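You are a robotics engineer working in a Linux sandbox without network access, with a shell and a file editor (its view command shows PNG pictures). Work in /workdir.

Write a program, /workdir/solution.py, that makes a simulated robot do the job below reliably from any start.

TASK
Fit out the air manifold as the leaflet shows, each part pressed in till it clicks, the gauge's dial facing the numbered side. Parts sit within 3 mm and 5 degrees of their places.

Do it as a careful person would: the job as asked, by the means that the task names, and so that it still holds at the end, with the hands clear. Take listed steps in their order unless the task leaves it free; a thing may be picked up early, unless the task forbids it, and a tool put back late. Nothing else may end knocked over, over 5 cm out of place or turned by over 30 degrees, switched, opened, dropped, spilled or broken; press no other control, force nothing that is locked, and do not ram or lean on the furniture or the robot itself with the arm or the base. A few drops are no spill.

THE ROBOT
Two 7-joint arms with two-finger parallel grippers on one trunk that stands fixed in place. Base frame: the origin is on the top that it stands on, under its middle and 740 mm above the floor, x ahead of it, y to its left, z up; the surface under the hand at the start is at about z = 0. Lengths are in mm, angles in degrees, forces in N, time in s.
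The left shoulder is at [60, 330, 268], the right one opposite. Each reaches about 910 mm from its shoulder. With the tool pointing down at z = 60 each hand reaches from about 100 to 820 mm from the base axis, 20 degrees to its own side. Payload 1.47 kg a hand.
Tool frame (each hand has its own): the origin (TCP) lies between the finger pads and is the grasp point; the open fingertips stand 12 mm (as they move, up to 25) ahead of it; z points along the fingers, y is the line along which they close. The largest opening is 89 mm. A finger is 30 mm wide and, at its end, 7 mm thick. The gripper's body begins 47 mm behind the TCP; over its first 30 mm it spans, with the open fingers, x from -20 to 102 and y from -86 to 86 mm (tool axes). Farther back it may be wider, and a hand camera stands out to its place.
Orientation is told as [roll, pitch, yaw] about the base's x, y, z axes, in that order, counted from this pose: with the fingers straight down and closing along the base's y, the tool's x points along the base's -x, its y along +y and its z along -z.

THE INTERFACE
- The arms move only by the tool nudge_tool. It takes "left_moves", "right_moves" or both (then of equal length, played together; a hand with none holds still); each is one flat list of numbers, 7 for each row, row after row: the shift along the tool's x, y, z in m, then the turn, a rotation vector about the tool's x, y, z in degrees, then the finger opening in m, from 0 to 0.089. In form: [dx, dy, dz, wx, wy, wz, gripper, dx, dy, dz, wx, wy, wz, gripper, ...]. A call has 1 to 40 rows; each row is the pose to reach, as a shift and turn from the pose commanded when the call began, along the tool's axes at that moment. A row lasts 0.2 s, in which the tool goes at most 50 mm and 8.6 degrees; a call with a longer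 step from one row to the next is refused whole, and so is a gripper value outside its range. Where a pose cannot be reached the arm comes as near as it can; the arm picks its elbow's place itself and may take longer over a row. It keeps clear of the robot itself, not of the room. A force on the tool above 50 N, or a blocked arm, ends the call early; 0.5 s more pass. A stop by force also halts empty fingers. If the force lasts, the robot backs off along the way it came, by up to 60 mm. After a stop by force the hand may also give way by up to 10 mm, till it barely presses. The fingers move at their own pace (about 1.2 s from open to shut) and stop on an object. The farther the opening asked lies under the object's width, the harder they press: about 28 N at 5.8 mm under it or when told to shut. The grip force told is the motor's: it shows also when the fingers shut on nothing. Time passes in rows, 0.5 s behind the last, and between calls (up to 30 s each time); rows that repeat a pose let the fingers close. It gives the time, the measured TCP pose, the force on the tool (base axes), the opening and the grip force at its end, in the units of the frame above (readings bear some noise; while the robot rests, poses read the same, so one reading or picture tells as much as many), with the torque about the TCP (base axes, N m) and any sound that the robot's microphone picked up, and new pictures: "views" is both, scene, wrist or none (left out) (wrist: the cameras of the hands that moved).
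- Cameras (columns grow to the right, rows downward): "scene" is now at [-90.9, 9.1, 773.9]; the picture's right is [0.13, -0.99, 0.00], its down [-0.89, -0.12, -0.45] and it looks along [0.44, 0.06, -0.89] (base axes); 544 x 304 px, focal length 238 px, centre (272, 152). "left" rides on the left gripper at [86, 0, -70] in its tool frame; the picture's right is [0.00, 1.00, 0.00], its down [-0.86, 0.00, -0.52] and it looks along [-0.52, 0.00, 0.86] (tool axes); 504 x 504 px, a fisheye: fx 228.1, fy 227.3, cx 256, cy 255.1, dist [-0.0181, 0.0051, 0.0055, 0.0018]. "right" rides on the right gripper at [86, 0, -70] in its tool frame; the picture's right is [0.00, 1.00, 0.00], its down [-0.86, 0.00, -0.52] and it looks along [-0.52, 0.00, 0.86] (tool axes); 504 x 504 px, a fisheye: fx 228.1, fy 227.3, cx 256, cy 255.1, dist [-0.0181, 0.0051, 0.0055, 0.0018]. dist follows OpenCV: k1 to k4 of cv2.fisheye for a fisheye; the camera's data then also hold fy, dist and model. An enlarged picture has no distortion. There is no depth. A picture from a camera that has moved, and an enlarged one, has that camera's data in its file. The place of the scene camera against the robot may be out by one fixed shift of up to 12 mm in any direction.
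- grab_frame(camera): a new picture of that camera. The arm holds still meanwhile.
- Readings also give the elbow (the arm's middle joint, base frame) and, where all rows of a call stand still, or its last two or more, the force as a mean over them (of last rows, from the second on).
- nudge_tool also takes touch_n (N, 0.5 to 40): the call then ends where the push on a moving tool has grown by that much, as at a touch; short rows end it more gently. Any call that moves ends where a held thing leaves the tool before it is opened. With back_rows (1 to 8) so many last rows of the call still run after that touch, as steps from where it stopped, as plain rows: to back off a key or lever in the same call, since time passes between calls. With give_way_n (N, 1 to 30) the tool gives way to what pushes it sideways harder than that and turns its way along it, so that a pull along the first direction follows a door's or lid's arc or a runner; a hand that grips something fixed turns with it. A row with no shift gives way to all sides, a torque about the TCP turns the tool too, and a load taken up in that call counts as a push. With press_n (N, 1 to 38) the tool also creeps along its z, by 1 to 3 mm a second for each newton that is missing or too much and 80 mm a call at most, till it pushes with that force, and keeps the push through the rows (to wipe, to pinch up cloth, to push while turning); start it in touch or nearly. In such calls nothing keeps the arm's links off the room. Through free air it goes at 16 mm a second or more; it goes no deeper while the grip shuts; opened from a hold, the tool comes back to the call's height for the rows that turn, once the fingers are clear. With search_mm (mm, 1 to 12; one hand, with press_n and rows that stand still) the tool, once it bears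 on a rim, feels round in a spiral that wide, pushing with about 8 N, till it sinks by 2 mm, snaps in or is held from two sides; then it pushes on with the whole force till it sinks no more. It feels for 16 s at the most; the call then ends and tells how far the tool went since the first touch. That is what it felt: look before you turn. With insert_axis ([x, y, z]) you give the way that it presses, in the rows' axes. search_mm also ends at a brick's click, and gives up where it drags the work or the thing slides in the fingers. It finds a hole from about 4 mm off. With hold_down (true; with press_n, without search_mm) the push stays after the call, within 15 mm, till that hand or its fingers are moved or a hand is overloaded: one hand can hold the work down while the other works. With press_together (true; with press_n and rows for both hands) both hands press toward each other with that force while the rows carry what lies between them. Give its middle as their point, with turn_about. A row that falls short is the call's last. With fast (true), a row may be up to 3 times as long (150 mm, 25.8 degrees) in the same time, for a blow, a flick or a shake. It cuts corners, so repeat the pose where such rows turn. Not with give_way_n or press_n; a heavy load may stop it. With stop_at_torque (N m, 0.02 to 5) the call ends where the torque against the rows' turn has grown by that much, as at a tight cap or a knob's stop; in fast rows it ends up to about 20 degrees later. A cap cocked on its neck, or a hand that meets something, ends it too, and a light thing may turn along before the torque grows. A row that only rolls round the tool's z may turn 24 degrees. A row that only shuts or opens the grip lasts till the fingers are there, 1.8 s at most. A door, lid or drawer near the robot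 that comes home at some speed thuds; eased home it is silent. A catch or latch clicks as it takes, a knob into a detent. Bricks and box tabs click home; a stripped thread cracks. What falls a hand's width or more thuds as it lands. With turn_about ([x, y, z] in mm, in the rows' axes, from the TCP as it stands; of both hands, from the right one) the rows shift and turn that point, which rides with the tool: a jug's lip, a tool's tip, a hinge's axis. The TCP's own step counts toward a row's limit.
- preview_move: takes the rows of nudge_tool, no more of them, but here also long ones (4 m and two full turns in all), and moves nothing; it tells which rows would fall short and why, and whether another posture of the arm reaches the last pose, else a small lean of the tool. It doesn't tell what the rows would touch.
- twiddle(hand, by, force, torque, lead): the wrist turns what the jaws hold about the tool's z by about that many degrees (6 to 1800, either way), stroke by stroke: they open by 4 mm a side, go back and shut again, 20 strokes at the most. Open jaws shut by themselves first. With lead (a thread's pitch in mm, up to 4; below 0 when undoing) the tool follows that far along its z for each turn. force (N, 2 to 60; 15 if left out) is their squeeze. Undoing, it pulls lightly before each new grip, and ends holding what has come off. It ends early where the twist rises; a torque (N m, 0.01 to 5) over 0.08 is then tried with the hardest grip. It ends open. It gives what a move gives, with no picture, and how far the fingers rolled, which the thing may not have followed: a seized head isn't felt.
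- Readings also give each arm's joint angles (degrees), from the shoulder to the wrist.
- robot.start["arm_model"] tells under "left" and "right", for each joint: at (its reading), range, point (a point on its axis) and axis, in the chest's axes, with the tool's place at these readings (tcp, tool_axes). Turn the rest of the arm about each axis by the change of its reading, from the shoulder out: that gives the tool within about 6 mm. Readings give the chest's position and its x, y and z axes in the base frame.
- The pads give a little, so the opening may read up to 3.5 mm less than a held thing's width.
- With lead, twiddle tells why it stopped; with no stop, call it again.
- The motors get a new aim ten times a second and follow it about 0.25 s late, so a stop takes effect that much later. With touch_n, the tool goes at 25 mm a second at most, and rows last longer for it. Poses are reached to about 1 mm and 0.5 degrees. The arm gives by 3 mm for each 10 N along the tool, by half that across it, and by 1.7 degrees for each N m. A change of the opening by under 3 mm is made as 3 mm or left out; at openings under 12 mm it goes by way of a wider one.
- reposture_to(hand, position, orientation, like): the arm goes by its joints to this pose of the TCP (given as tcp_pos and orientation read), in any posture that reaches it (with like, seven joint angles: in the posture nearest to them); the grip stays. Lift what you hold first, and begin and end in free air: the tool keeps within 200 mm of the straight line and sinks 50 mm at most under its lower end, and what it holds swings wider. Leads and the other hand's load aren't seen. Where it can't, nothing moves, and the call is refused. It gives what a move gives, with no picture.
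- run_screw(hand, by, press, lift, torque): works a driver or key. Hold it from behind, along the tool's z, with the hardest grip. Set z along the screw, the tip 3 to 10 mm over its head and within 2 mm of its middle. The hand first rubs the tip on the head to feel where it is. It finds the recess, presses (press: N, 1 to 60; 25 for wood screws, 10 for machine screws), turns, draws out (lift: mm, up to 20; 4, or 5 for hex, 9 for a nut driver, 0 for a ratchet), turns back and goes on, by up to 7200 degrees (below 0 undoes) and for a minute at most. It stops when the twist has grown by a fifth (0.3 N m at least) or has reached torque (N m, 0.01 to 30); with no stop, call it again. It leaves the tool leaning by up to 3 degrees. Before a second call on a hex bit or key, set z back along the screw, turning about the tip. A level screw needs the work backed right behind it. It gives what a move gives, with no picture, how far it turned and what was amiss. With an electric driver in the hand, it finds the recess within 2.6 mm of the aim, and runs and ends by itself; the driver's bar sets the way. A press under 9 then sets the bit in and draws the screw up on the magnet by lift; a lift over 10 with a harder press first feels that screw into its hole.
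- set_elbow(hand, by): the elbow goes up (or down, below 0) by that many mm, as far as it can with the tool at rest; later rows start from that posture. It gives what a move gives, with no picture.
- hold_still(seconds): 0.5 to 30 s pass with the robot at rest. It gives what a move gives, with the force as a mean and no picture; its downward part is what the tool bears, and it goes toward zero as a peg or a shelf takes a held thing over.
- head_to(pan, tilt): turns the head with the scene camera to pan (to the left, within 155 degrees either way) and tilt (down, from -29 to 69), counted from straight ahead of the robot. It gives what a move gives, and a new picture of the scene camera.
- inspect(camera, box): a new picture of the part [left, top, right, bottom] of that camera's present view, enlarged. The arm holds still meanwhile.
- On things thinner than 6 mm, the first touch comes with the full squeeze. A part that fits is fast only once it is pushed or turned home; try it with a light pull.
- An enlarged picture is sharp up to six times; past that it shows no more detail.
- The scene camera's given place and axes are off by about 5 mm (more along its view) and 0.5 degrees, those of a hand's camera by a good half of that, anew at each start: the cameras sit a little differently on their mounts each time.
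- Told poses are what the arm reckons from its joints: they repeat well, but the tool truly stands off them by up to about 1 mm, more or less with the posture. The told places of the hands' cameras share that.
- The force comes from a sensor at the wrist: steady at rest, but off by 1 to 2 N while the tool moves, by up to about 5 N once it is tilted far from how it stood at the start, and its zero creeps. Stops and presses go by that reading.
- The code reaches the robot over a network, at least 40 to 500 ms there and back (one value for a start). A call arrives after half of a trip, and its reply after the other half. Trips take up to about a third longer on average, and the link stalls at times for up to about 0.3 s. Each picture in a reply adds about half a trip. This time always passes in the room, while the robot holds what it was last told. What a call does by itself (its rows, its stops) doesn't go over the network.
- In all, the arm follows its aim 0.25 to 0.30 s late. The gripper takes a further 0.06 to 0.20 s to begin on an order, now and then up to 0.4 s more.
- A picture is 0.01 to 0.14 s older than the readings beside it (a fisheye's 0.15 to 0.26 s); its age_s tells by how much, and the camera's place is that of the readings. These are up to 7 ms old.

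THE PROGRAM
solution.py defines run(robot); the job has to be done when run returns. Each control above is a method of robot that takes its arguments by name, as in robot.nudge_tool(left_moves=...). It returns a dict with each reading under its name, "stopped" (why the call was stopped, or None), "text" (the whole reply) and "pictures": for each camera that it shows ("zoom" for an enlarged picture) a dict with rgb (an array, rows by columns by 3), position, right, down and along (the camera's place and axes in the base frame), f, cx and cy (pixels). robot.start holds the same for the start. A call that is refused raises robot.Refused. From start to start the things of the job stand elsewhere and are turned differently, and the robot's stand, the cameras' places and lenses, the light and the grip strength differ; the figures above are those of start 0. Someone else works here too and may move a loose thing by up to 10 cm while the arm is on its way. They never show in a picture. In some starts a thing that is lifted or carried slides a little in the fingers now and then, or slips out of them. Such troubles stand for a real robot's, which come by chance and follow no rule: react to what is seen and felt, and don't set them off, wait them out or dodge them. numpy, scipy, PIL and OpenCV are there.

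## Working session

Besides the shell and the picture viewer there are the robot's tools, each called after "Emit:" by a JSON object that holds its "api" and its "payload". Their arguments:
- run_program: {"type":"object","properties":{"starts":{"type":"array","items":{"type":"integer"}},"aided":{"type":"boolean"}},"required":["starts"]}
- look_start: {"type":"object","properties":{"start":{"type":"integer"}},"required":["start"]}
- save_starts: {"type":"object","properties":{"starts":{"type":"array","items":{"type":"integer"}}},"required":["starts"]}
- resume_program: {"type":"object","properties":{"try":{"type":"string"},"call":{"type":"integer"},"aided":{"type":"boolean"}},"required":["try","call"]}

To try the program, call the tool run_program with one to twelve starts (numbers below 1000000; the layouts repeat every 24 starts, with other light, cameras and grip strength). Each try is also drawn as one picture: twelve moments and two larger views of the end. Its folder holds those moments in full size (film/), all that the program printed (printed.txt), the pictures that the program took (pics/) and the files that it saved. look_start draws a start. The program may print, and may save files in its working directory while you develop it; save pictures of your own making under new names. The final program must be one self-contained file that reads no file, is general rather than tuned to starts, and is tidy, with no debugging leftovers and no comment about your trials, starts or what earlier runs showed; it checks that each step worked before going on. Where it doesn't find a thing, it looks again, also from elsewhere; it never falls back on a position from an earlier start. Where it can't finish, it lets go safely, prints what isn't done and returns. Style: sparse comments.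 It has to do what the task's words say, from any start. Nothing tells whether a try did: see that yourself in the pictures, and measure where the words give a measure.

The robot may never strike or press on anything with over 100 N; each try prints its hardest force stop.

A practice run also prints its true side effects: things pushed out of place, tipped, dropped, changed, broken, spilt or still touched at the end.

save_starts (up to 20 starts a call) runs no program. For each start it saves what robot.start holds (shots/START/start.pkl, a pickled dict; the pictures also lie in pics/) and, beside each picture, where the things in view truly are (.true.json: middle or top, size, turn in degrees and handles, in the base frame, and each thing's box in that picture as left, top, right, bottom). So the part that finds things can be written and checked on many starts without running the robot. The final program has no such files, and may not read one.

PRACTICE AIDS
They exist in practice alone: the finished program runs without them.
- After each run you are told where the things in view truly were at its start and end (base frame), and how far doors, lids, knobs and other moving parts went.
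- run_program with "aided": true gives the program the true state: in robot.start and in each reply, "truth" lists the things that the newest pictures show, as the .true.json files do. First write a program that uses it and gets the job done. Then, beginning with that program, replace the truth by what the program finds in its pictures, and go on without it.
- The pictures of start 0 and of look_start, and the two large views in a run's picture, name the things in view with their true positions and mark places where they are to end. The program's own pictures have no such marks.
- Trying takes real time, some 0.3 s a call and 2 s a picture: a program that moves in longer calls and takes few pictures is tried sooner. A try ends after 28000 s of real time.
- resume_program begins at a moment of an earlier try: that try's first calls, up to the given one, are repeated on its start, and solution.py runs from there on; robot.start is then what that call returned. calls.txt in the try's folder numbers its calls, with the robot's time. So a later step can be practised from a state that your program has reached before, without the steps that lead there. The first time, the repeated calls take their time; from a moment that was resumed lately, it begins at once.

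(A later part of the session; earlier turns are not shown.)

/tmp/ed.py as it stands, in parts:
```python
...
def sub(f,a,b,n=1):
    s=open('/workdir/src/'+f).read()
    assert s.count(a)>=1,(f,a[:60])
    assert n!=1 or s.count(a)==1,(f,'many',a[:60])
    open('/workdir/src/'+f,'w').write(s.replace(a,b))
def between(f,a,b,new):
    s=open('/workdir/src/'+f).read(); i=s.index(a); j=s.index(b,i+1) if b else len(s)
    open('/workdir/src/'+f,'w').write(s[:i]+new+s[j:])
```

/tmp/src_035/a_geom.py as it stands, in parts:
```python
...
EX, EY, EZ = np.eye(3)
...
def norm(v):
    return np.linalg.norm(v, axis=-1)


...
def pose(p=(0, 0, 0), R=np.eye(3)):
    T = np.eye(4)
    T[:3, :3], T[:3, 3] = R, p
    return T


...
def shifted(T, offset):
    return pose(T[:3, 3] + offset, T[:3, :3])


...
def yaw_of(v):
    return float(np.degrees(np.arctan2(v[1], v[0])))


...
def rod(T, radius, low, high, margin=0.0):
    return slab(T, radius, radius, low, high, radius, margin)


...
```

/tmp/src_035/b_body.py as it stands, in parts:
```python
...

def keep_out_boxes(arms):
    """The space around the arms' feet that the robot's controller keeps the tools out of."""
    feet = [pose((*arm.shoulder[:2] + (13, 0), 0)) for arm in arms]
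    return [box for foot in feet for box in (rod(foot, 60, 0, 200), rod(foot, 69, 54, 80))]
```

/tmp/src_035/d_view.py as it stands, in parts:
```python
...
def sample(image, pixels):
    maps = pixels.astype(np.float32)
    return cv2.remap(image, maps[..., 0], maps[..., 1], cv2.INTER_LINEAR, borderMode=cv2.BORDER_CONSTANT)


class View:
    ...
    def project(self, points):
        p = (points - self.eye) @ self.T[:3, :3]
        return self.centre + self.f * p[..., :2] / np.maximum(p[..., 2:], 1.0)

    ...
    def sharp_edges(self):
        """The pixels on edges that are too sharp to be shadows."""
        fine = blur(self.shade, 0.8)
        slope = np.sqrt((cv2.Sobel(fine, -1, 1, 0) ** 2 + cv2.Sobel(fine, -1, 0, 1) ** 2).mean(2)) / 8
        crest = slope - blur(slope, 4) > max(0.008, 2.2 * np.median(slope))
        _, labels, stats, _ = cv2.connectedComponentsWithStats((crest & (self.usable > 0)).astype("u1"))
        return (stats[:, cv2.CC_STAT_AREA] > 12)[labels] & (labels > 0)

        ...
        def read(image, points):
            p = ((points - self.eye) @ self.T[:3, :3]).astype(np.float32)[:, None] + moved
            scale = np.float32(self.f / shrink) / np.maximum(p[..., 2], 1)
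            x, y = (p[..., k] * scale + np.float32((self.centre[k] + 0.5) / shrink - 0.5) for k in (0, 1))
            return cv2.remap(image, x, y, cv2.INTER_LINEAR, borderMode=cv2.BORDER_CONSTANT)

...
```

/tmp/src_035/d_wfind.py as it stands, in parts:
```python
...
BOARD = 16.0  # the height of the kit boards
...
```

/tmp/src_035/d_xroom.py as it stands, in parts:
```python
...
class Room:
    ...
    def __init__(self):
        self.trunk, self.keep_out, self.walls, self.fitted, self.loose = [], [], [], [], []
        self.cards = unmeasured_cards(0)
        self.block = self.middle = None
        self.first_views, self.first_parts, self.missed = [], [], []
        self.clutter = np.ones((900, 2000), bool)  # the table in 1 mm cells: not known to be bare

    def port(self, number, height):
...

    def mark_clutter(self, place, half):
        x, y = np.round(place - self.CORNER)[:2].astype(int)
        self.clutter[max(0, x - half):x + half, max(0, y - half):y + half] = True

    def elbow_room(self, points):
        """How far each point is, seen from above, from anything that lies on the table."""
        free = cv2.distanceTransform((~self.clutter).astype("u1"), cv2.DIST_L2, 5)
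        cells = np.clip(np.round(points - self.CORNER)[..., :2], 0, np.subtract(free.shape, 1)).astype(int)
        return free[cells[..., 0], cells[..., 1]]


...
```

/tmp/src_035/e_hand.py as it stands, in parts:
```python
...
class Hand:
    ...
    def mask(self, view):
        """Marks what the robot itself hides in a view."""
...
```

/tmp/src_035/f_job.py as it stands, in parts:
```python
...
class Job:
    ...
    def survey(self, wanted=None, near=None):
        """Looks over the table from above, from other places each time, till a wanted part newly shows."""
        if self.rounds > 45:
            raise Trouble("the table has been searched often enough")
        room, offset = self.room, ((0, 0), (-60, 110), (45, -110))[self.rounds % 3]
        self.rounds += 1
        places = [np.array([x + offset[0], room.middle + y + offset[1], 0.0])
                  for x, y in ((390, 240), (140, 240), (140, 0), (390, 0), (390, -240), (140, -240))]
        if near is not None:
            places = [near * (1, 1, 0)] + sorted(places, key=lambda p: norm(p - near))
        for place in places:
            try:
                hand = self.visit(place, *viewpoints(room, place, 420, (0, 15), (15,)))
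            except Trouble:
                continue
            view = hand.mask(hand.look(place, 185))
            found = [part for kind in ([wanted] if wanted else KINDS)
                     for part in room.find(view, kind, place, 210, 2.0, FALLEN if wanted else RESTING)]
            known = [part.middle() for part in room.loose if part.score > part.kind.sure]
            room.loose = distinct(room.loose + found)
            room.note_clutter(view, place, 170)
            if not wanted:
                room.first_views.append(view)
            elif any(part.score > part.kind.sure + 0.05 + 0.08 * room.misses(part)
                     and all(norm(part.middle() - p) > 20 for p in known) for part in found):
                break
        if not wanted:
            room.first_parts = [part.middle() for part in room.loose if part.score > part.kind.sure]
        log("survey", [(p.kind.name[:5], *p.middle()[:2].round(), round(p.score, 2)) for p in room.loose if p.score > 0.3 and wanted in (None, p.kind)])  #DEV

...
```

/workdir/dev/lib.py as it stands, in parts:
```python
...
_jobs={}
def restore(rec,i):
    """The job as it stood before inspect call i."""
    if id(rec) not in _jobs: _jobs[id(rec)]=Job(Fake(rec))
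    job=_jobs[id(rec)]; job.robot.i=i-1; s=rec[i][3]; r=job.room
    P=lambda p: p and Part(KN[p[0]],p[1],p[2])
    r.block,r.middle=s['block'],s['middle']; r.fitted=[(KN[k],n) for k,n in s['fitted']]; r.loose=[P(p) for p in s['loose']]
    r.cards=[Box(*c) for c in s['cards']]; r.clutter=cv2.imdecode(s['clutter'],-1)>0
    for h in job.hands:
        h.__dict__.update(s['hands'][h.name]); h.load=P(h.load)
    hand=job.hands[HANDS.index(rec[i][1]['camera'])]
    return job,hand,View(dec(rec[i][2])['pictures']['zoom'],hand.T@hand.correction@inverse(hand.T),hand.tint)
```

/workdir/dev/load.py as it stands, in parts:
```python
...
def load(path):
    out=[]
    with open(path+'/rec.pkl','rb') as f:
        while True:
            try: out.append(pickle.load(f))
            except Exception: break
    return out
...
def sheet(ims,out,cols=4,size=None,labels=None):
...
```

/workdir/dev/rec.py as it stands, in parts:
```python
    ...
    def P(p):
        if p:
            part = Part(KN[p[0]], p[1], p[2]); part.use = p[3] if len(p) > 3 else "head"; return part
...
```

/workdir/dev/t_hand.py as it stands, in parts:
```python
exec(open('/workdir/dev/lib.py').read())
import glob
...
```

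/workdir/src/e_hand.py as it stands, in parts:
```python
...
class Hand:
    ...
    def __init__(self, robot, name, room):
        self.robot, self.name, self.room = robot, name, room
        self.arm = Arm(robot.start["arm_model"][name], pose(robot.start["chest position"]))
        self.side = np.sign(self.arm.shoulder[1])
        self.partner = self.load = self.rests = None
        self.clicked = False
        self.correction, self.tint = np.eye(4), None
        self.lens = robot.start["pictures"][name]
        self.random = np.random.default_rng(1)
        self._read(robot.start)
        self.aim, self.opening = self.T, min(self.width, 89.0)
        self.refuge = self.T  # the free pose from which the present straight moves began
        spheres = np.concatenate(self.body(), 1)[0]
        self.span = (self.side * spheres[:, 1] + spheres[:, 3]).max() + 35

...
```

View /tmp/b.png

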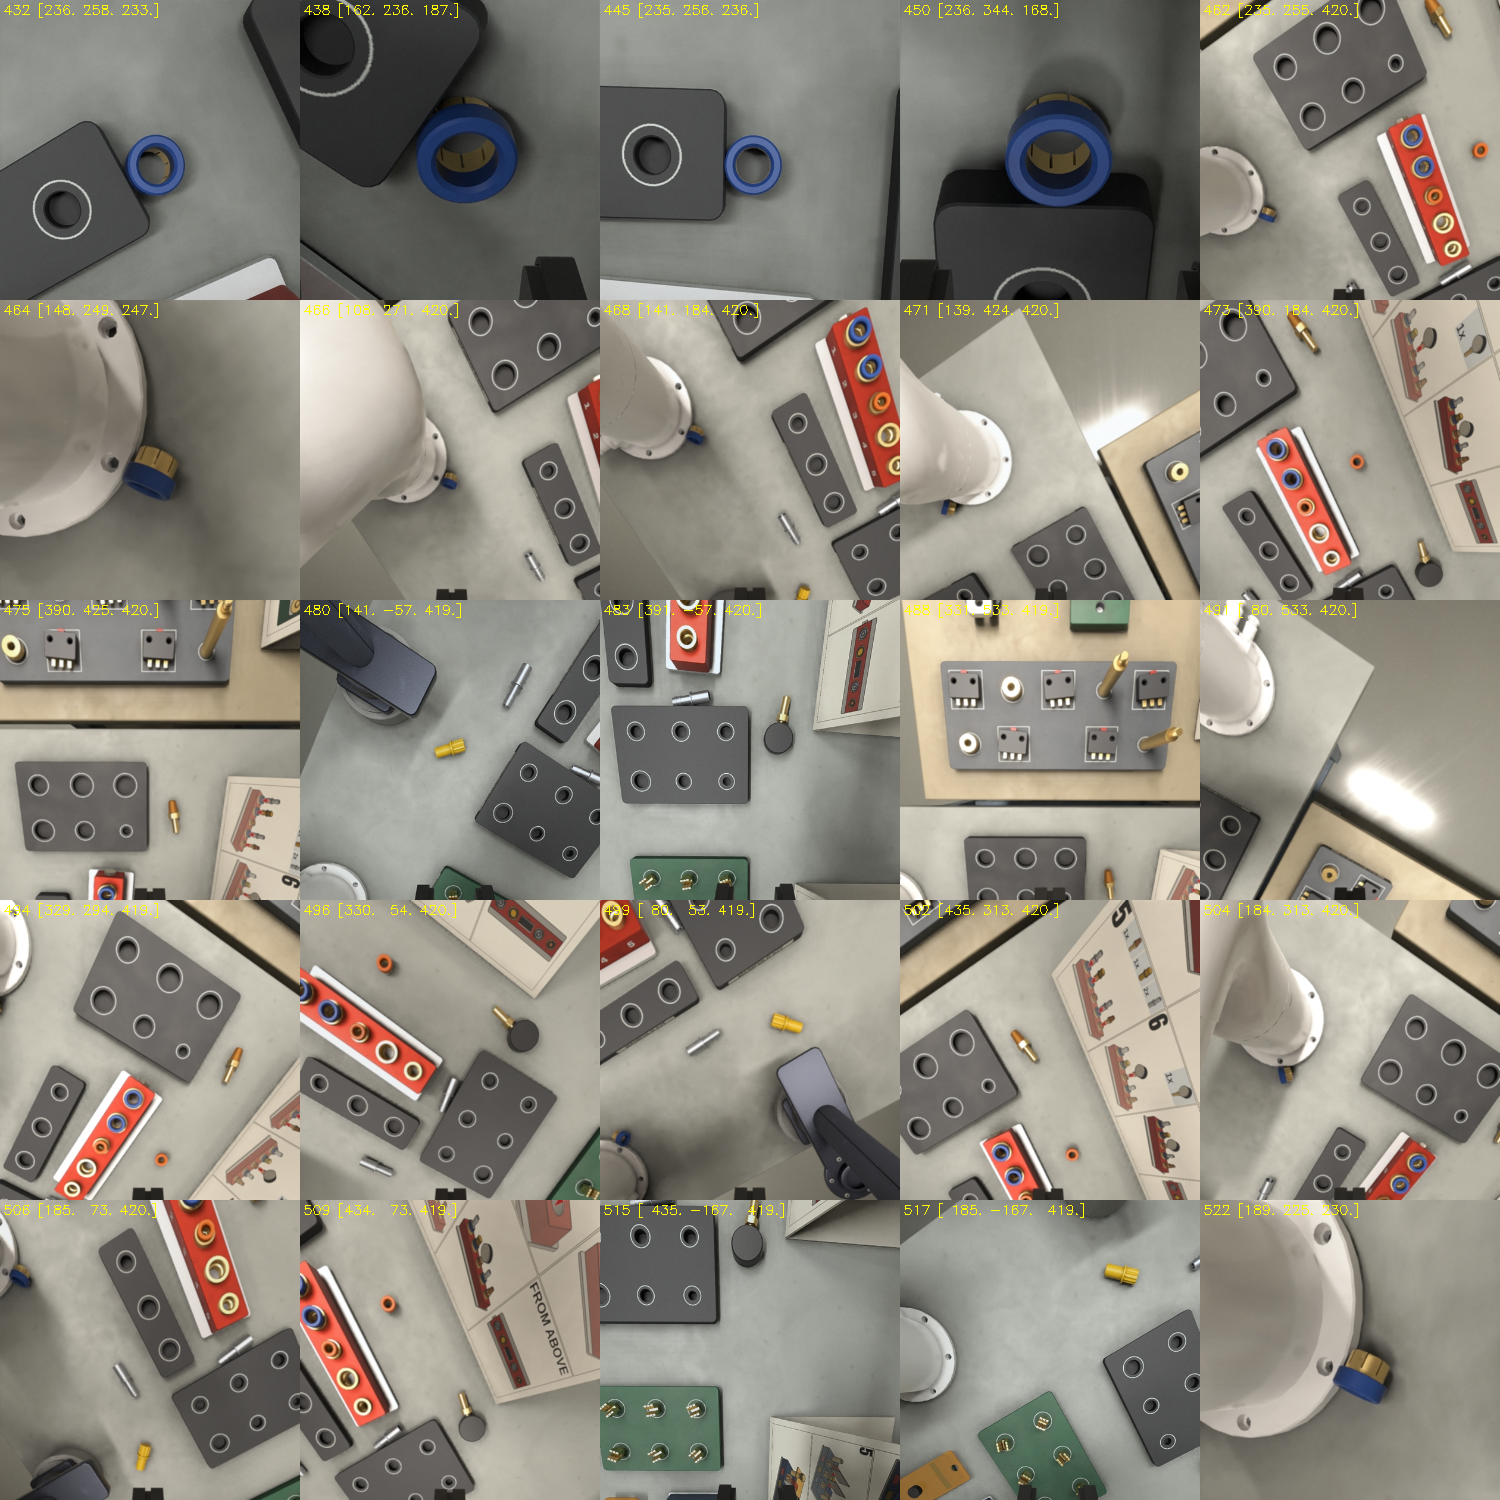

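```bash
cd /workdir; grep -n "blue collet" runs/036_start15/log.txt | cut -c1-200 | sed -n 1,40p | grep -n "234\|235\|236" ; awk '/^== blue collet 4/{f=1} /^== orange collet 5/{f=0} f' runs/036_start15/log.txt | cut -c1-200; cat > /tmp/q1.py <<'EOF'
exec(open('/workdir/dev/lib.py').read())
rec=load('runs/036_start15')
idx=[i for i,(n,k,r,s) in enumerate(rec) if n=='inspect' and i>800 and not isinstance(r,str)]
ims=[]
for i in idx:
    p=rec[i][2]['pictures']['zoom']
    if p['f']>700 and norm(np.array(p['position'][:2])-(307,45))<130:
        job,hand,v=restore(rec,i); im=cv2.resize(v.rgb,(400,400)); cv2.putText(im,f'{i} {v.eye.round()}',(3,14),0,0.5,(255,255,0)); ims.append(im)
print(len(ims))
sheet(ims[:12],'/tmp/b.png',4)
EOF
python3 /tmp/q1.py
```

```text
15:213:examine blue collet [('blue ', array([235.4, 256.9,   9.9]), 0.91, 0.71, 3)] TRUE[-1.4 -0.9  0.1] 14
22:234:in hand blue collet [ 0.3 -0.  -0.5] [ 0.  -0.7 -0. ] 0.79 [53 53 54 53 53 53  5  3 57  4 54]
== blue collet 4 997 923.4 452
examine blue collet [('blue ', array([235.4, 256.9,   9.9]), 0.91, 0.71, 3)] TRUE[-1.4 -0.9  0.1] 14
   tipped 0.72 0.91
grasp right move 25.8 33.5 22.4
   tipped 0.7 0.65
second [235.4 255.6  10.9] [-0.1  0.1 -0.9] 0.7 13.5 TRUE[-1.4  0.4 -0.9] 14
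   third 0.78 TRUE[-1.3  0.3 -0.9] 14
   down -0.27451254591780694 [ 0.2 -0.2 -0.3] [ 0.  -0.6 -0.6]
   take blue collet 23.5 23.8 [ 0.2 -0.5 -0.5]
in hand blue collet [-0.1 -0.6  0.3] [0.1 0.3 0. ] 0.81 [59 44 56 60 60 59 50  5 59  7  1]
    TRUE[-1.1  0.  -0.7] 14
put blue collet [ 282.7 -136.7   38. ] 1.0
examine blue collet [('blue ', array([ 283.8, -135.7,   10. ]), 0.89, 0.85, 0)] TRUE[ 0.2 -0.3 -1. ] 0
grasp right head 2.0 33.5 -0.4
second [ 283.9 -135.8    8.8] [ 0.1 -0.  -1.2] 0.81 0.5 TRUE[ 0.1 -0.2  0.2] 0
   third 0.82 TRUE[ 0.  -0.2  0.2] 0
   down 0.10888700178043362 [0.4 0.4 0.1] [ 0.   0.  -0.2]
   take blue collet 23.5 23.8 [-0.4 -0.3 -0.3]
port 4 [ 1.4 -1.4  0.8] 0.31 0.83
in hand blue collet [1.7 0.2 0.1] [-0.  -0.2 -0. ] 0.81 [ 57  57  57  55  57  57  10   6   7   4 -10]
    TRUE[-0.6 -1.  -1.5] 0
   rim 1.3
in hand blue collet [ 0.3 -0.  -0.5] [ 0.  -0.7 -0. ] 0.79 [53 53 54 53 53 53  5  3 57  4 54]
   insert 6.2 of 6.5 [-0.4  0.1  6.2]
   top [0.4 0.4 2. ] [-0.4 -0.7  0.3] False
   bear {'press_n': 35, 'give_way_n': 3} [316.9 142.9  79.9] [-1.3 -2.6 30. ] True
HOME blue collet 4 True 0.8 [-1.7 -2. ]
18
```

View /tmp/b.png

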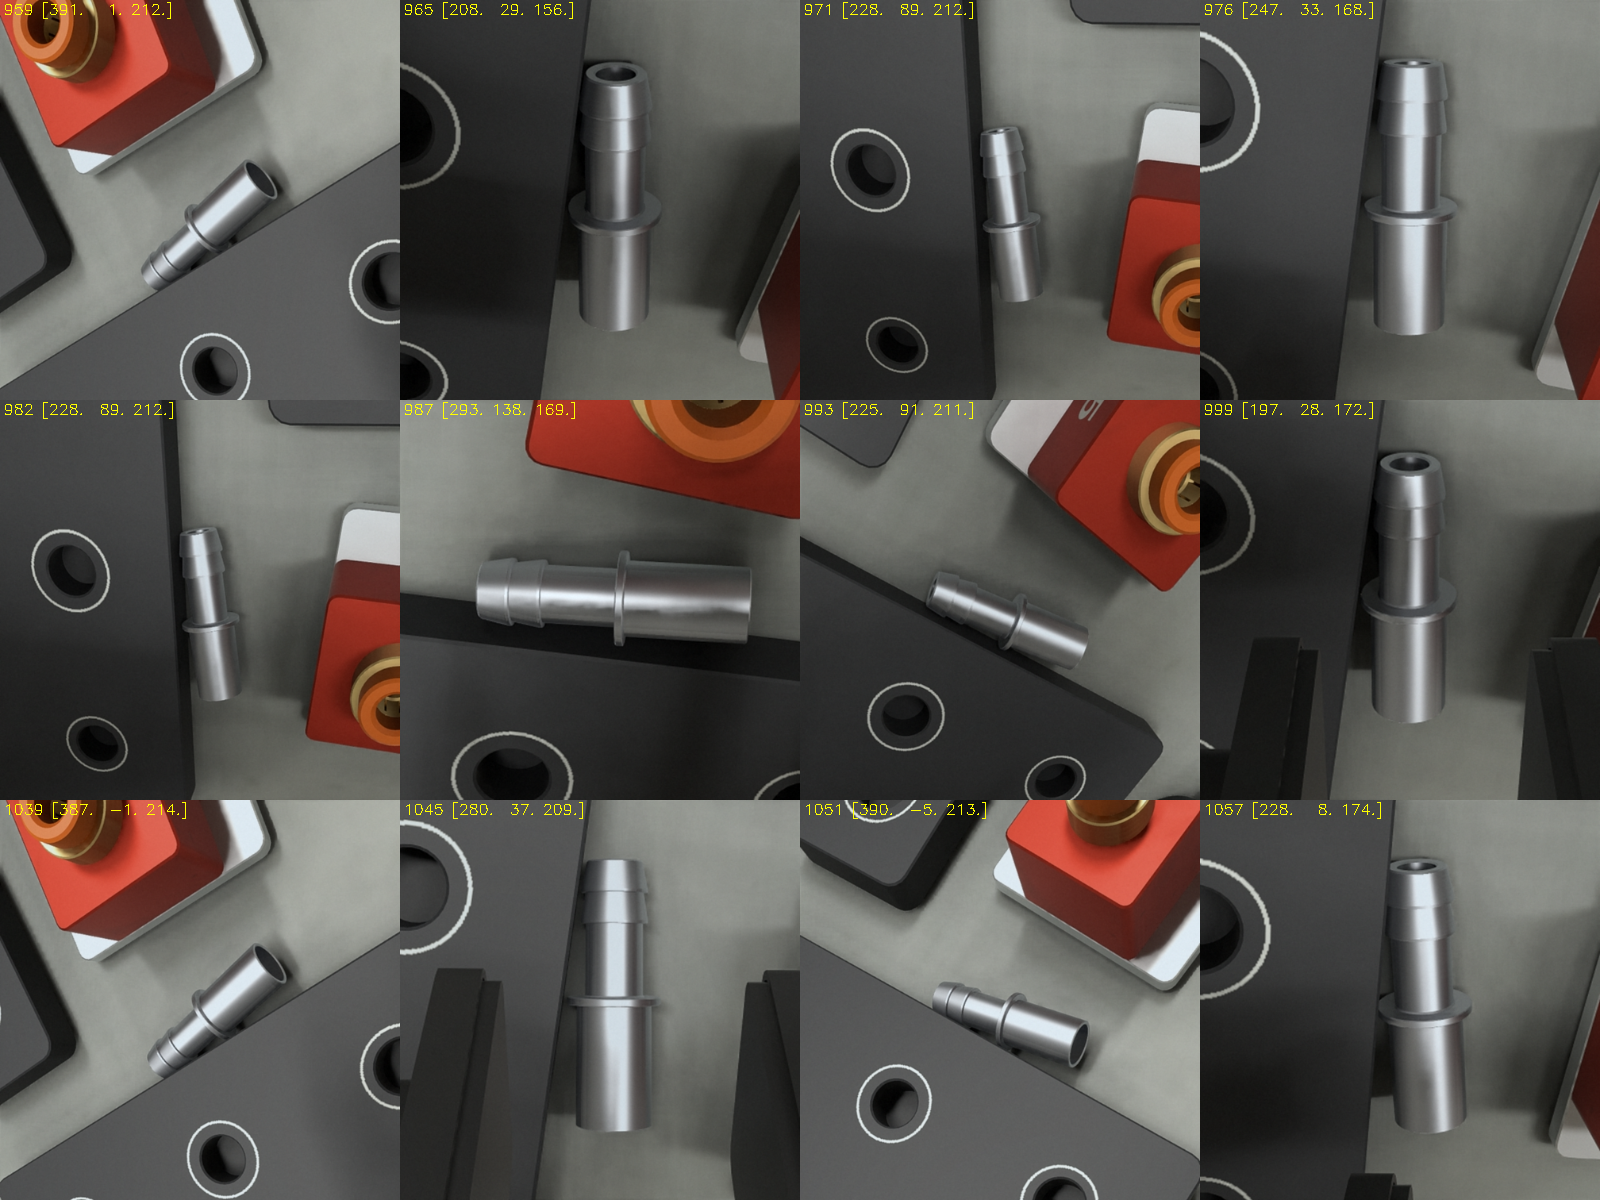

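```bash
cd /workdir; cat > /tmp/q2.py <<'EOF'
exec(open('/workdir/dev/lib.py').read())
rec=load('runs/036_start15')
ims=[]
for i in (959,965,976,987,999,1045,1057,1063):
    if rec[i][0]!='inspect': continue
    job,hand,v=restore(rec,i); c=job.room.clutter
    x,y=int(307+150),int(45+800)
    im=np.dstack([255-c[x-60:x+60,y-60:y+60].astype('u1')*255]*3)[::-1,::-1]
    im=cv2.resize(im,None,fx=3.3,fy=3.3,interpolation=cv2.INTER_NEAREST); cv2.putText(im,str(i),(3,14),0,0.5,(255,0,0)); ims.append(im)
for i in (959,971,982,993):
    job,hand,v=restore(rec,i); im=v.rgb.copy(); im[v.sharp_edges()]=(0,255,0); ims.append(cv2.resize(im,(396,396)))
sheet(ims,'/tmp/b.png',4)
EOF
python3 /tmp/q2.py
```

```text
(no output)
```

View /tmp/b.png

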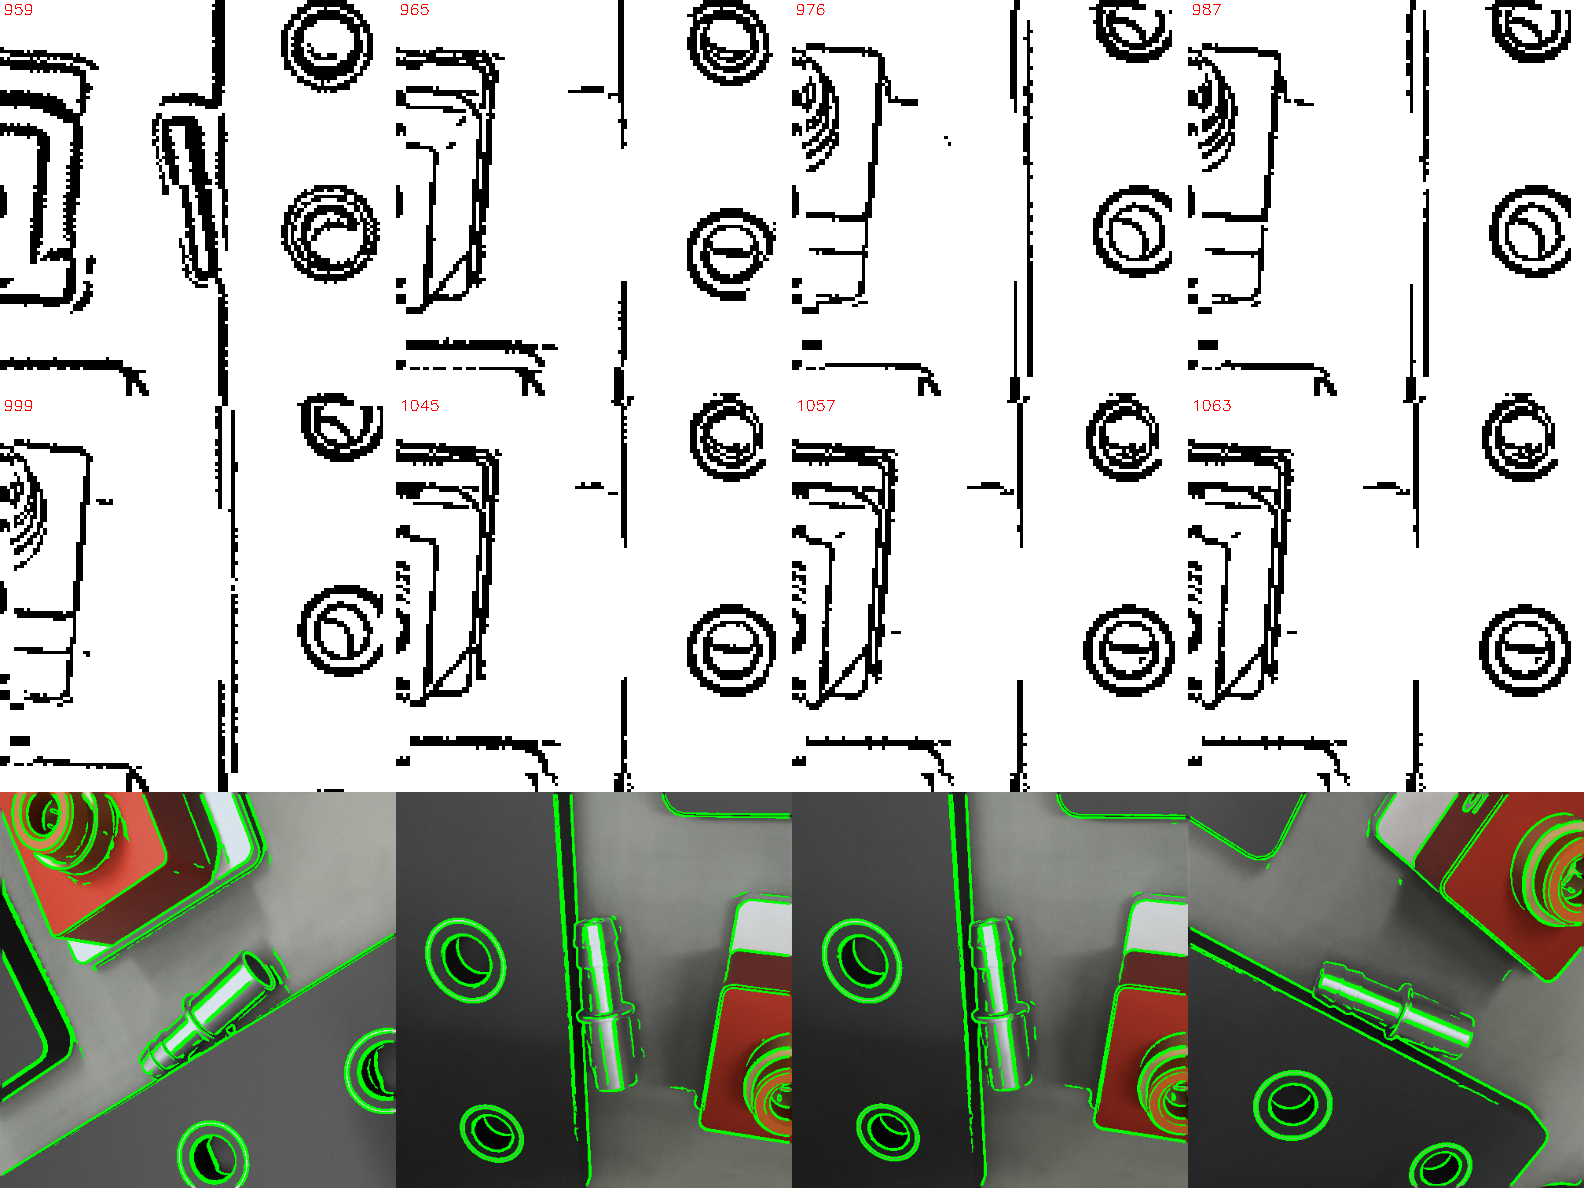

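```bash
cd /workdir; cat > /tmp/q3.py <<'EOF'
exec(open('/workdir/dev/lib.py').read())
ims=[]
for run in ('034_start24','034_start25','034_start26','034_start27','034_start28','034_start29','034_start31','034_start32','034_start33','034_start34','036_start15','036_start17'):
    rec=load('runs/'+run)
    idx=[i for i,(n,k,r,s) in enumerate(rec) if n=='inspect' and not isinstance(r,str) and s['rounds']==1][:6]
    acc=np.zeros((400,760,3)); w=np.zeros((400,760,1))+1e-6
    for i in idx:
        job,hand,v=restore(rec,i); hand.mask(v); m=job.room.middle
        X,Y=np.mgrid[500:100:-1,380:-380:-1]; P=np.dstack([X,Y+m,0*X+16.0])
        px=v.project(P); u=sample(v.usable,px)*np.exp(-(norm(P[...,:2]-v.eye[:2])/70)**2)
        acc+=sample(v.rgb,px)*u[...,None]; w+=u[...,None]*1.0
    im=(acc/w).clip(0,255).astype('u1'); cv2.putText(im,f'{run} {job.room.block[:2,3].round()} {yaw_of(job.room.block[:3,0]):.0f}',(3,14),0,0.5,(255,255,0)); ims.append(cv2.resize(im,None,fx=0.7,fy=0.7,interpolation=cv2.INTER_AREA))
    _jobs.clear()
sheet(ims,'/tmp/b.png',3)
EOF
python3 /tmp/q3.py
```

```text
(no output)
```

View /tmp/b.png

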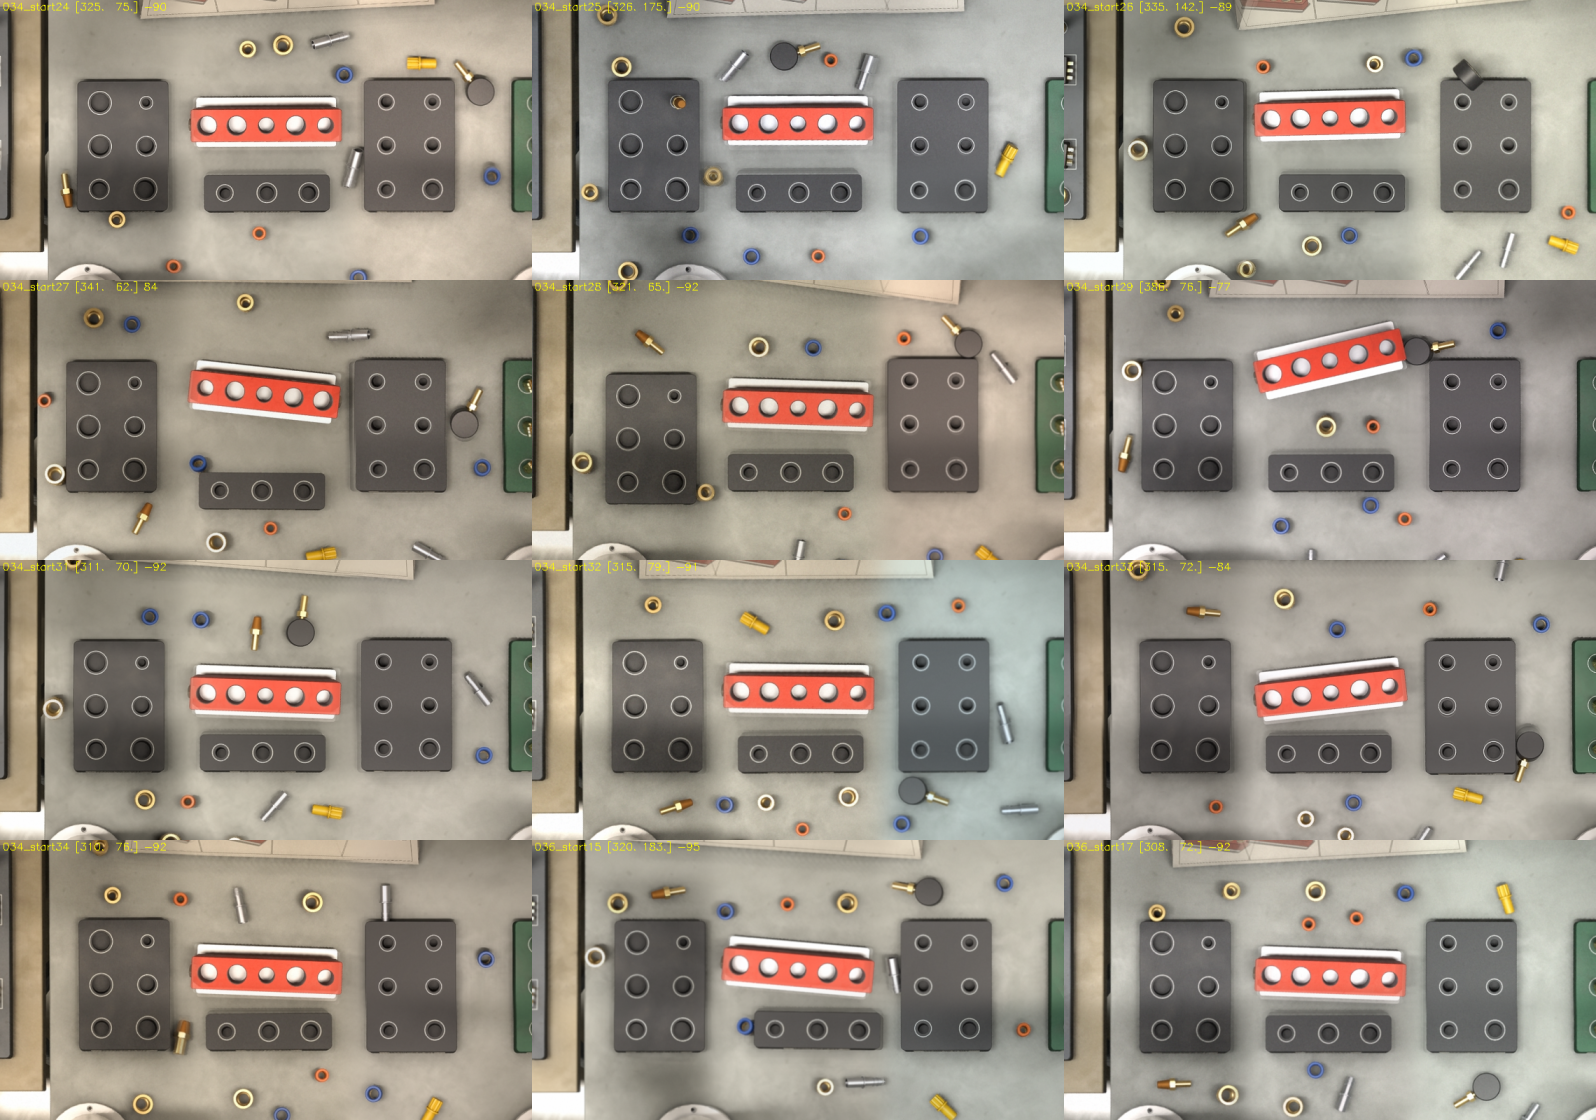

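```bash
cd /workdir; cat > /tmp/e2.py <<'EOF'
exec(open('dev/ed.py').read())
between('b_body.py','def keep_out_boxes',None,'''def keep_out_boxes(arms):
    """The space around the arms' feet that the robot's controller keeps the tools out of."""
    feet = [pose((*arm.shoulder[:2], 0)) for arm in arms]
    return [box for foot in feet
            for box in (rod(shifted(foot, 13 * EX), 0, 64, 64, 74), rod(shifted(foot, -5 * EX), 0, 125, 160, 60))]
''')
sub('d_xroom.py','''        self.clutter = np.ones((900, 2000), bool)  # the table in 1 mm cells: not known to be bare
''','''        self.barred = []  # the tool poses that the controller would not go to
        self.clutter = np.ones((900, 2000), bool)  # the table in 1 mm cells: not known to be bare
        self.boards = np.zeros(self.clutter.shape, "u1")
''')
sub('d_xroom.py','''    def mark_clutter(self''','''    def note_boards(self):
        """Maps the kit boards: the broad rectangles that are dark in all the first views."""
        cells = np.dstack([*np.indices(self.boards.shape), np.full(self.boards.shape, BOARD)]) + self.CORNER
        lightest = np.full(self.boards.shape, -np.inf)
        for view in self.first_views:
            pixels, light = view.project(cells), view.shade[..., 1]
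            light = sample(light - np.percentile(light[view.usable > 0], 65), pixels)
            lightest = np.where(sample(view.usable, pixels) > 0.9, np.maximum(lightest, light), lightest)
        dark = (np.isfinite(lightest) & (lightest < -0.4)).astype("u1")
        cv2.drawContours(dark, cv2.findContours(dark, cv2.RETR_EXTERNAL, cv2.CHAIN_APPROX_SIMPLE)[0], -1, 1, -1)
        dark = cv2.morphologyEx(dark, cv2.MORPH_OPEN, cv2.getStructuringElement(cv2.MORPH_ELLIPSE, (43, 43)))
        for outline in cv2.findContours(dark, cv2.RETR_EXTERNAL, cv2.CHAIN_APPROX_SIMPLE)[0]:
            middle, size, turned = cv2.minAreaRect(outline)
            if cv2.contourArea(outline) > 0.87 * np.prod(size):
                corners = cv2.boxPoints((middle, np.subtract(size, 2), turned))
                cv2.fillConvexPoly(self.boards, corners.round().astype(np.int32), 1)

    def mark_clutter(self''')
sub('d_xroom.py','free = cv2.distanceTransform((~self.clutter).astype("u1"), cv2.DIST_L2, 5)','free = cv2.distanceTransform(1 - (self.clutter | self.boards), cv2.DIST_L2, 5)')
sub('f_job.py','''        if not wanted:
            room.first_parts =''','''        if not wanted:
            room.note_boards()
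            room.first_parts =''')
EOF
python3 /tmp/e2.py; cat > /tmp/q4.py <<'EOF'
exec(open('/workdir/dev/lib.py').read())
import time
ims=[]
for run in ('034_start24','034_start25','034_start26','034_start27','034_start28','034_start29','034_start31','034_start32','034_start33','034_start34','036_start15','036_start17'):
    rec=load('runs/'+run)
    idx=[i for i,(n,k,r,s) in enumerate(rec) if n=='inspect' and not isinstance(r,str) and s['rounds']==1][:6]
    acc=np.zeros((500,1000,3)); w=np.zeros((500,1000,1))+1e-6; views=[]
    for i in idx:
        job,hand,v=restore(rec,i); hand.mask(v); m=round(job.room.middle); views.append(v)
        X,Y=np.mgrid[530:30:-1,500:-500:-1]; P=np.dstack([X,Y+m,0*X+16.0])
        px=v.project(P); u=sample(v.usable,px)*np.exp(-(norm(P[...,:2]-v.eye[:2])/120)**2)
        acc+=sample(v.rgb,px)*u[...,None]; w+=u[...,None]*1.0
    job.room.first_views=views; t=time.time(); job.room.note_boards(); t=time.time()-t
    im=(acc/w).clip(0,255).astype('u1'); B=job.room.boards[X+150,Y+m+800].copy()
    cs=cv2.findContours(B,0,2)[0]; cv2.drawContours(im,cs,-1,(0,255,0),1)
    print(run,round(t,1),[tuple(np.round(cv2.minAreaRect(c)[1]).astype(int).tolist())+(round(cv2.minAreaRect(c)[2]%90,1),) for c in cs])
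    cv2.putText(im,f'{run}',(3,14),0,0.5,(255,255,0)); ims.append(cv2.resize(im,None,fx=0.6,fy=0.6,interpolation=cv2.INTER_AREA))
    _jobs.clear()
sheet(ims,'/tmp/b.png',3)
EOF
python3 /tmp/q4.py
```

```text
034_start24 0.8 [(50, 176, 0.0), (48, 81, 0.0), (187, 129, 0.0)]
034_start25 0.8 [(47, 175, 0.0), (187, 126, 0.0), (187, 128, 0.0)]
034_start26 0.7 [(50, 133, 0.0), (48, 88, 0.0), (197, 127, 0.0)]
034_start27 1.0 [(51, 176, 0.0), (185, 135, 0.0)]
034_start28 0.8 [(49, 176, 0.0), (48, 87, 0.0), (189, 128, 0.0)]
034_start29 0.7 [(52, 176, 0.0), (187, 128, 0.0), (45, 208, 76.9)]
034_start31 0.6 [(50, 175, 0.0), (186, 128, 0.0)]
034_start32 0.8 [(49, 176, 0.0), (190, 127, 0.0)]
034_start33 0.8 [(49, 177, 0.0), (48, 118, 82.6), (189, 133, 89.1)]
034_start34 0.7 [(50, 175, 0.0), (149, 50, 2.3), (187, 125, 0.0), (186, 133, 0.0)]
036_start15 0.8 [(178, 52, 1.0), (187, 133, 0.0)]
036_start17 0.6 [(50, 176, 0.0), (125, 50, 1.4), (187, 127, 0.0), (187, 127, 0.0)]
```

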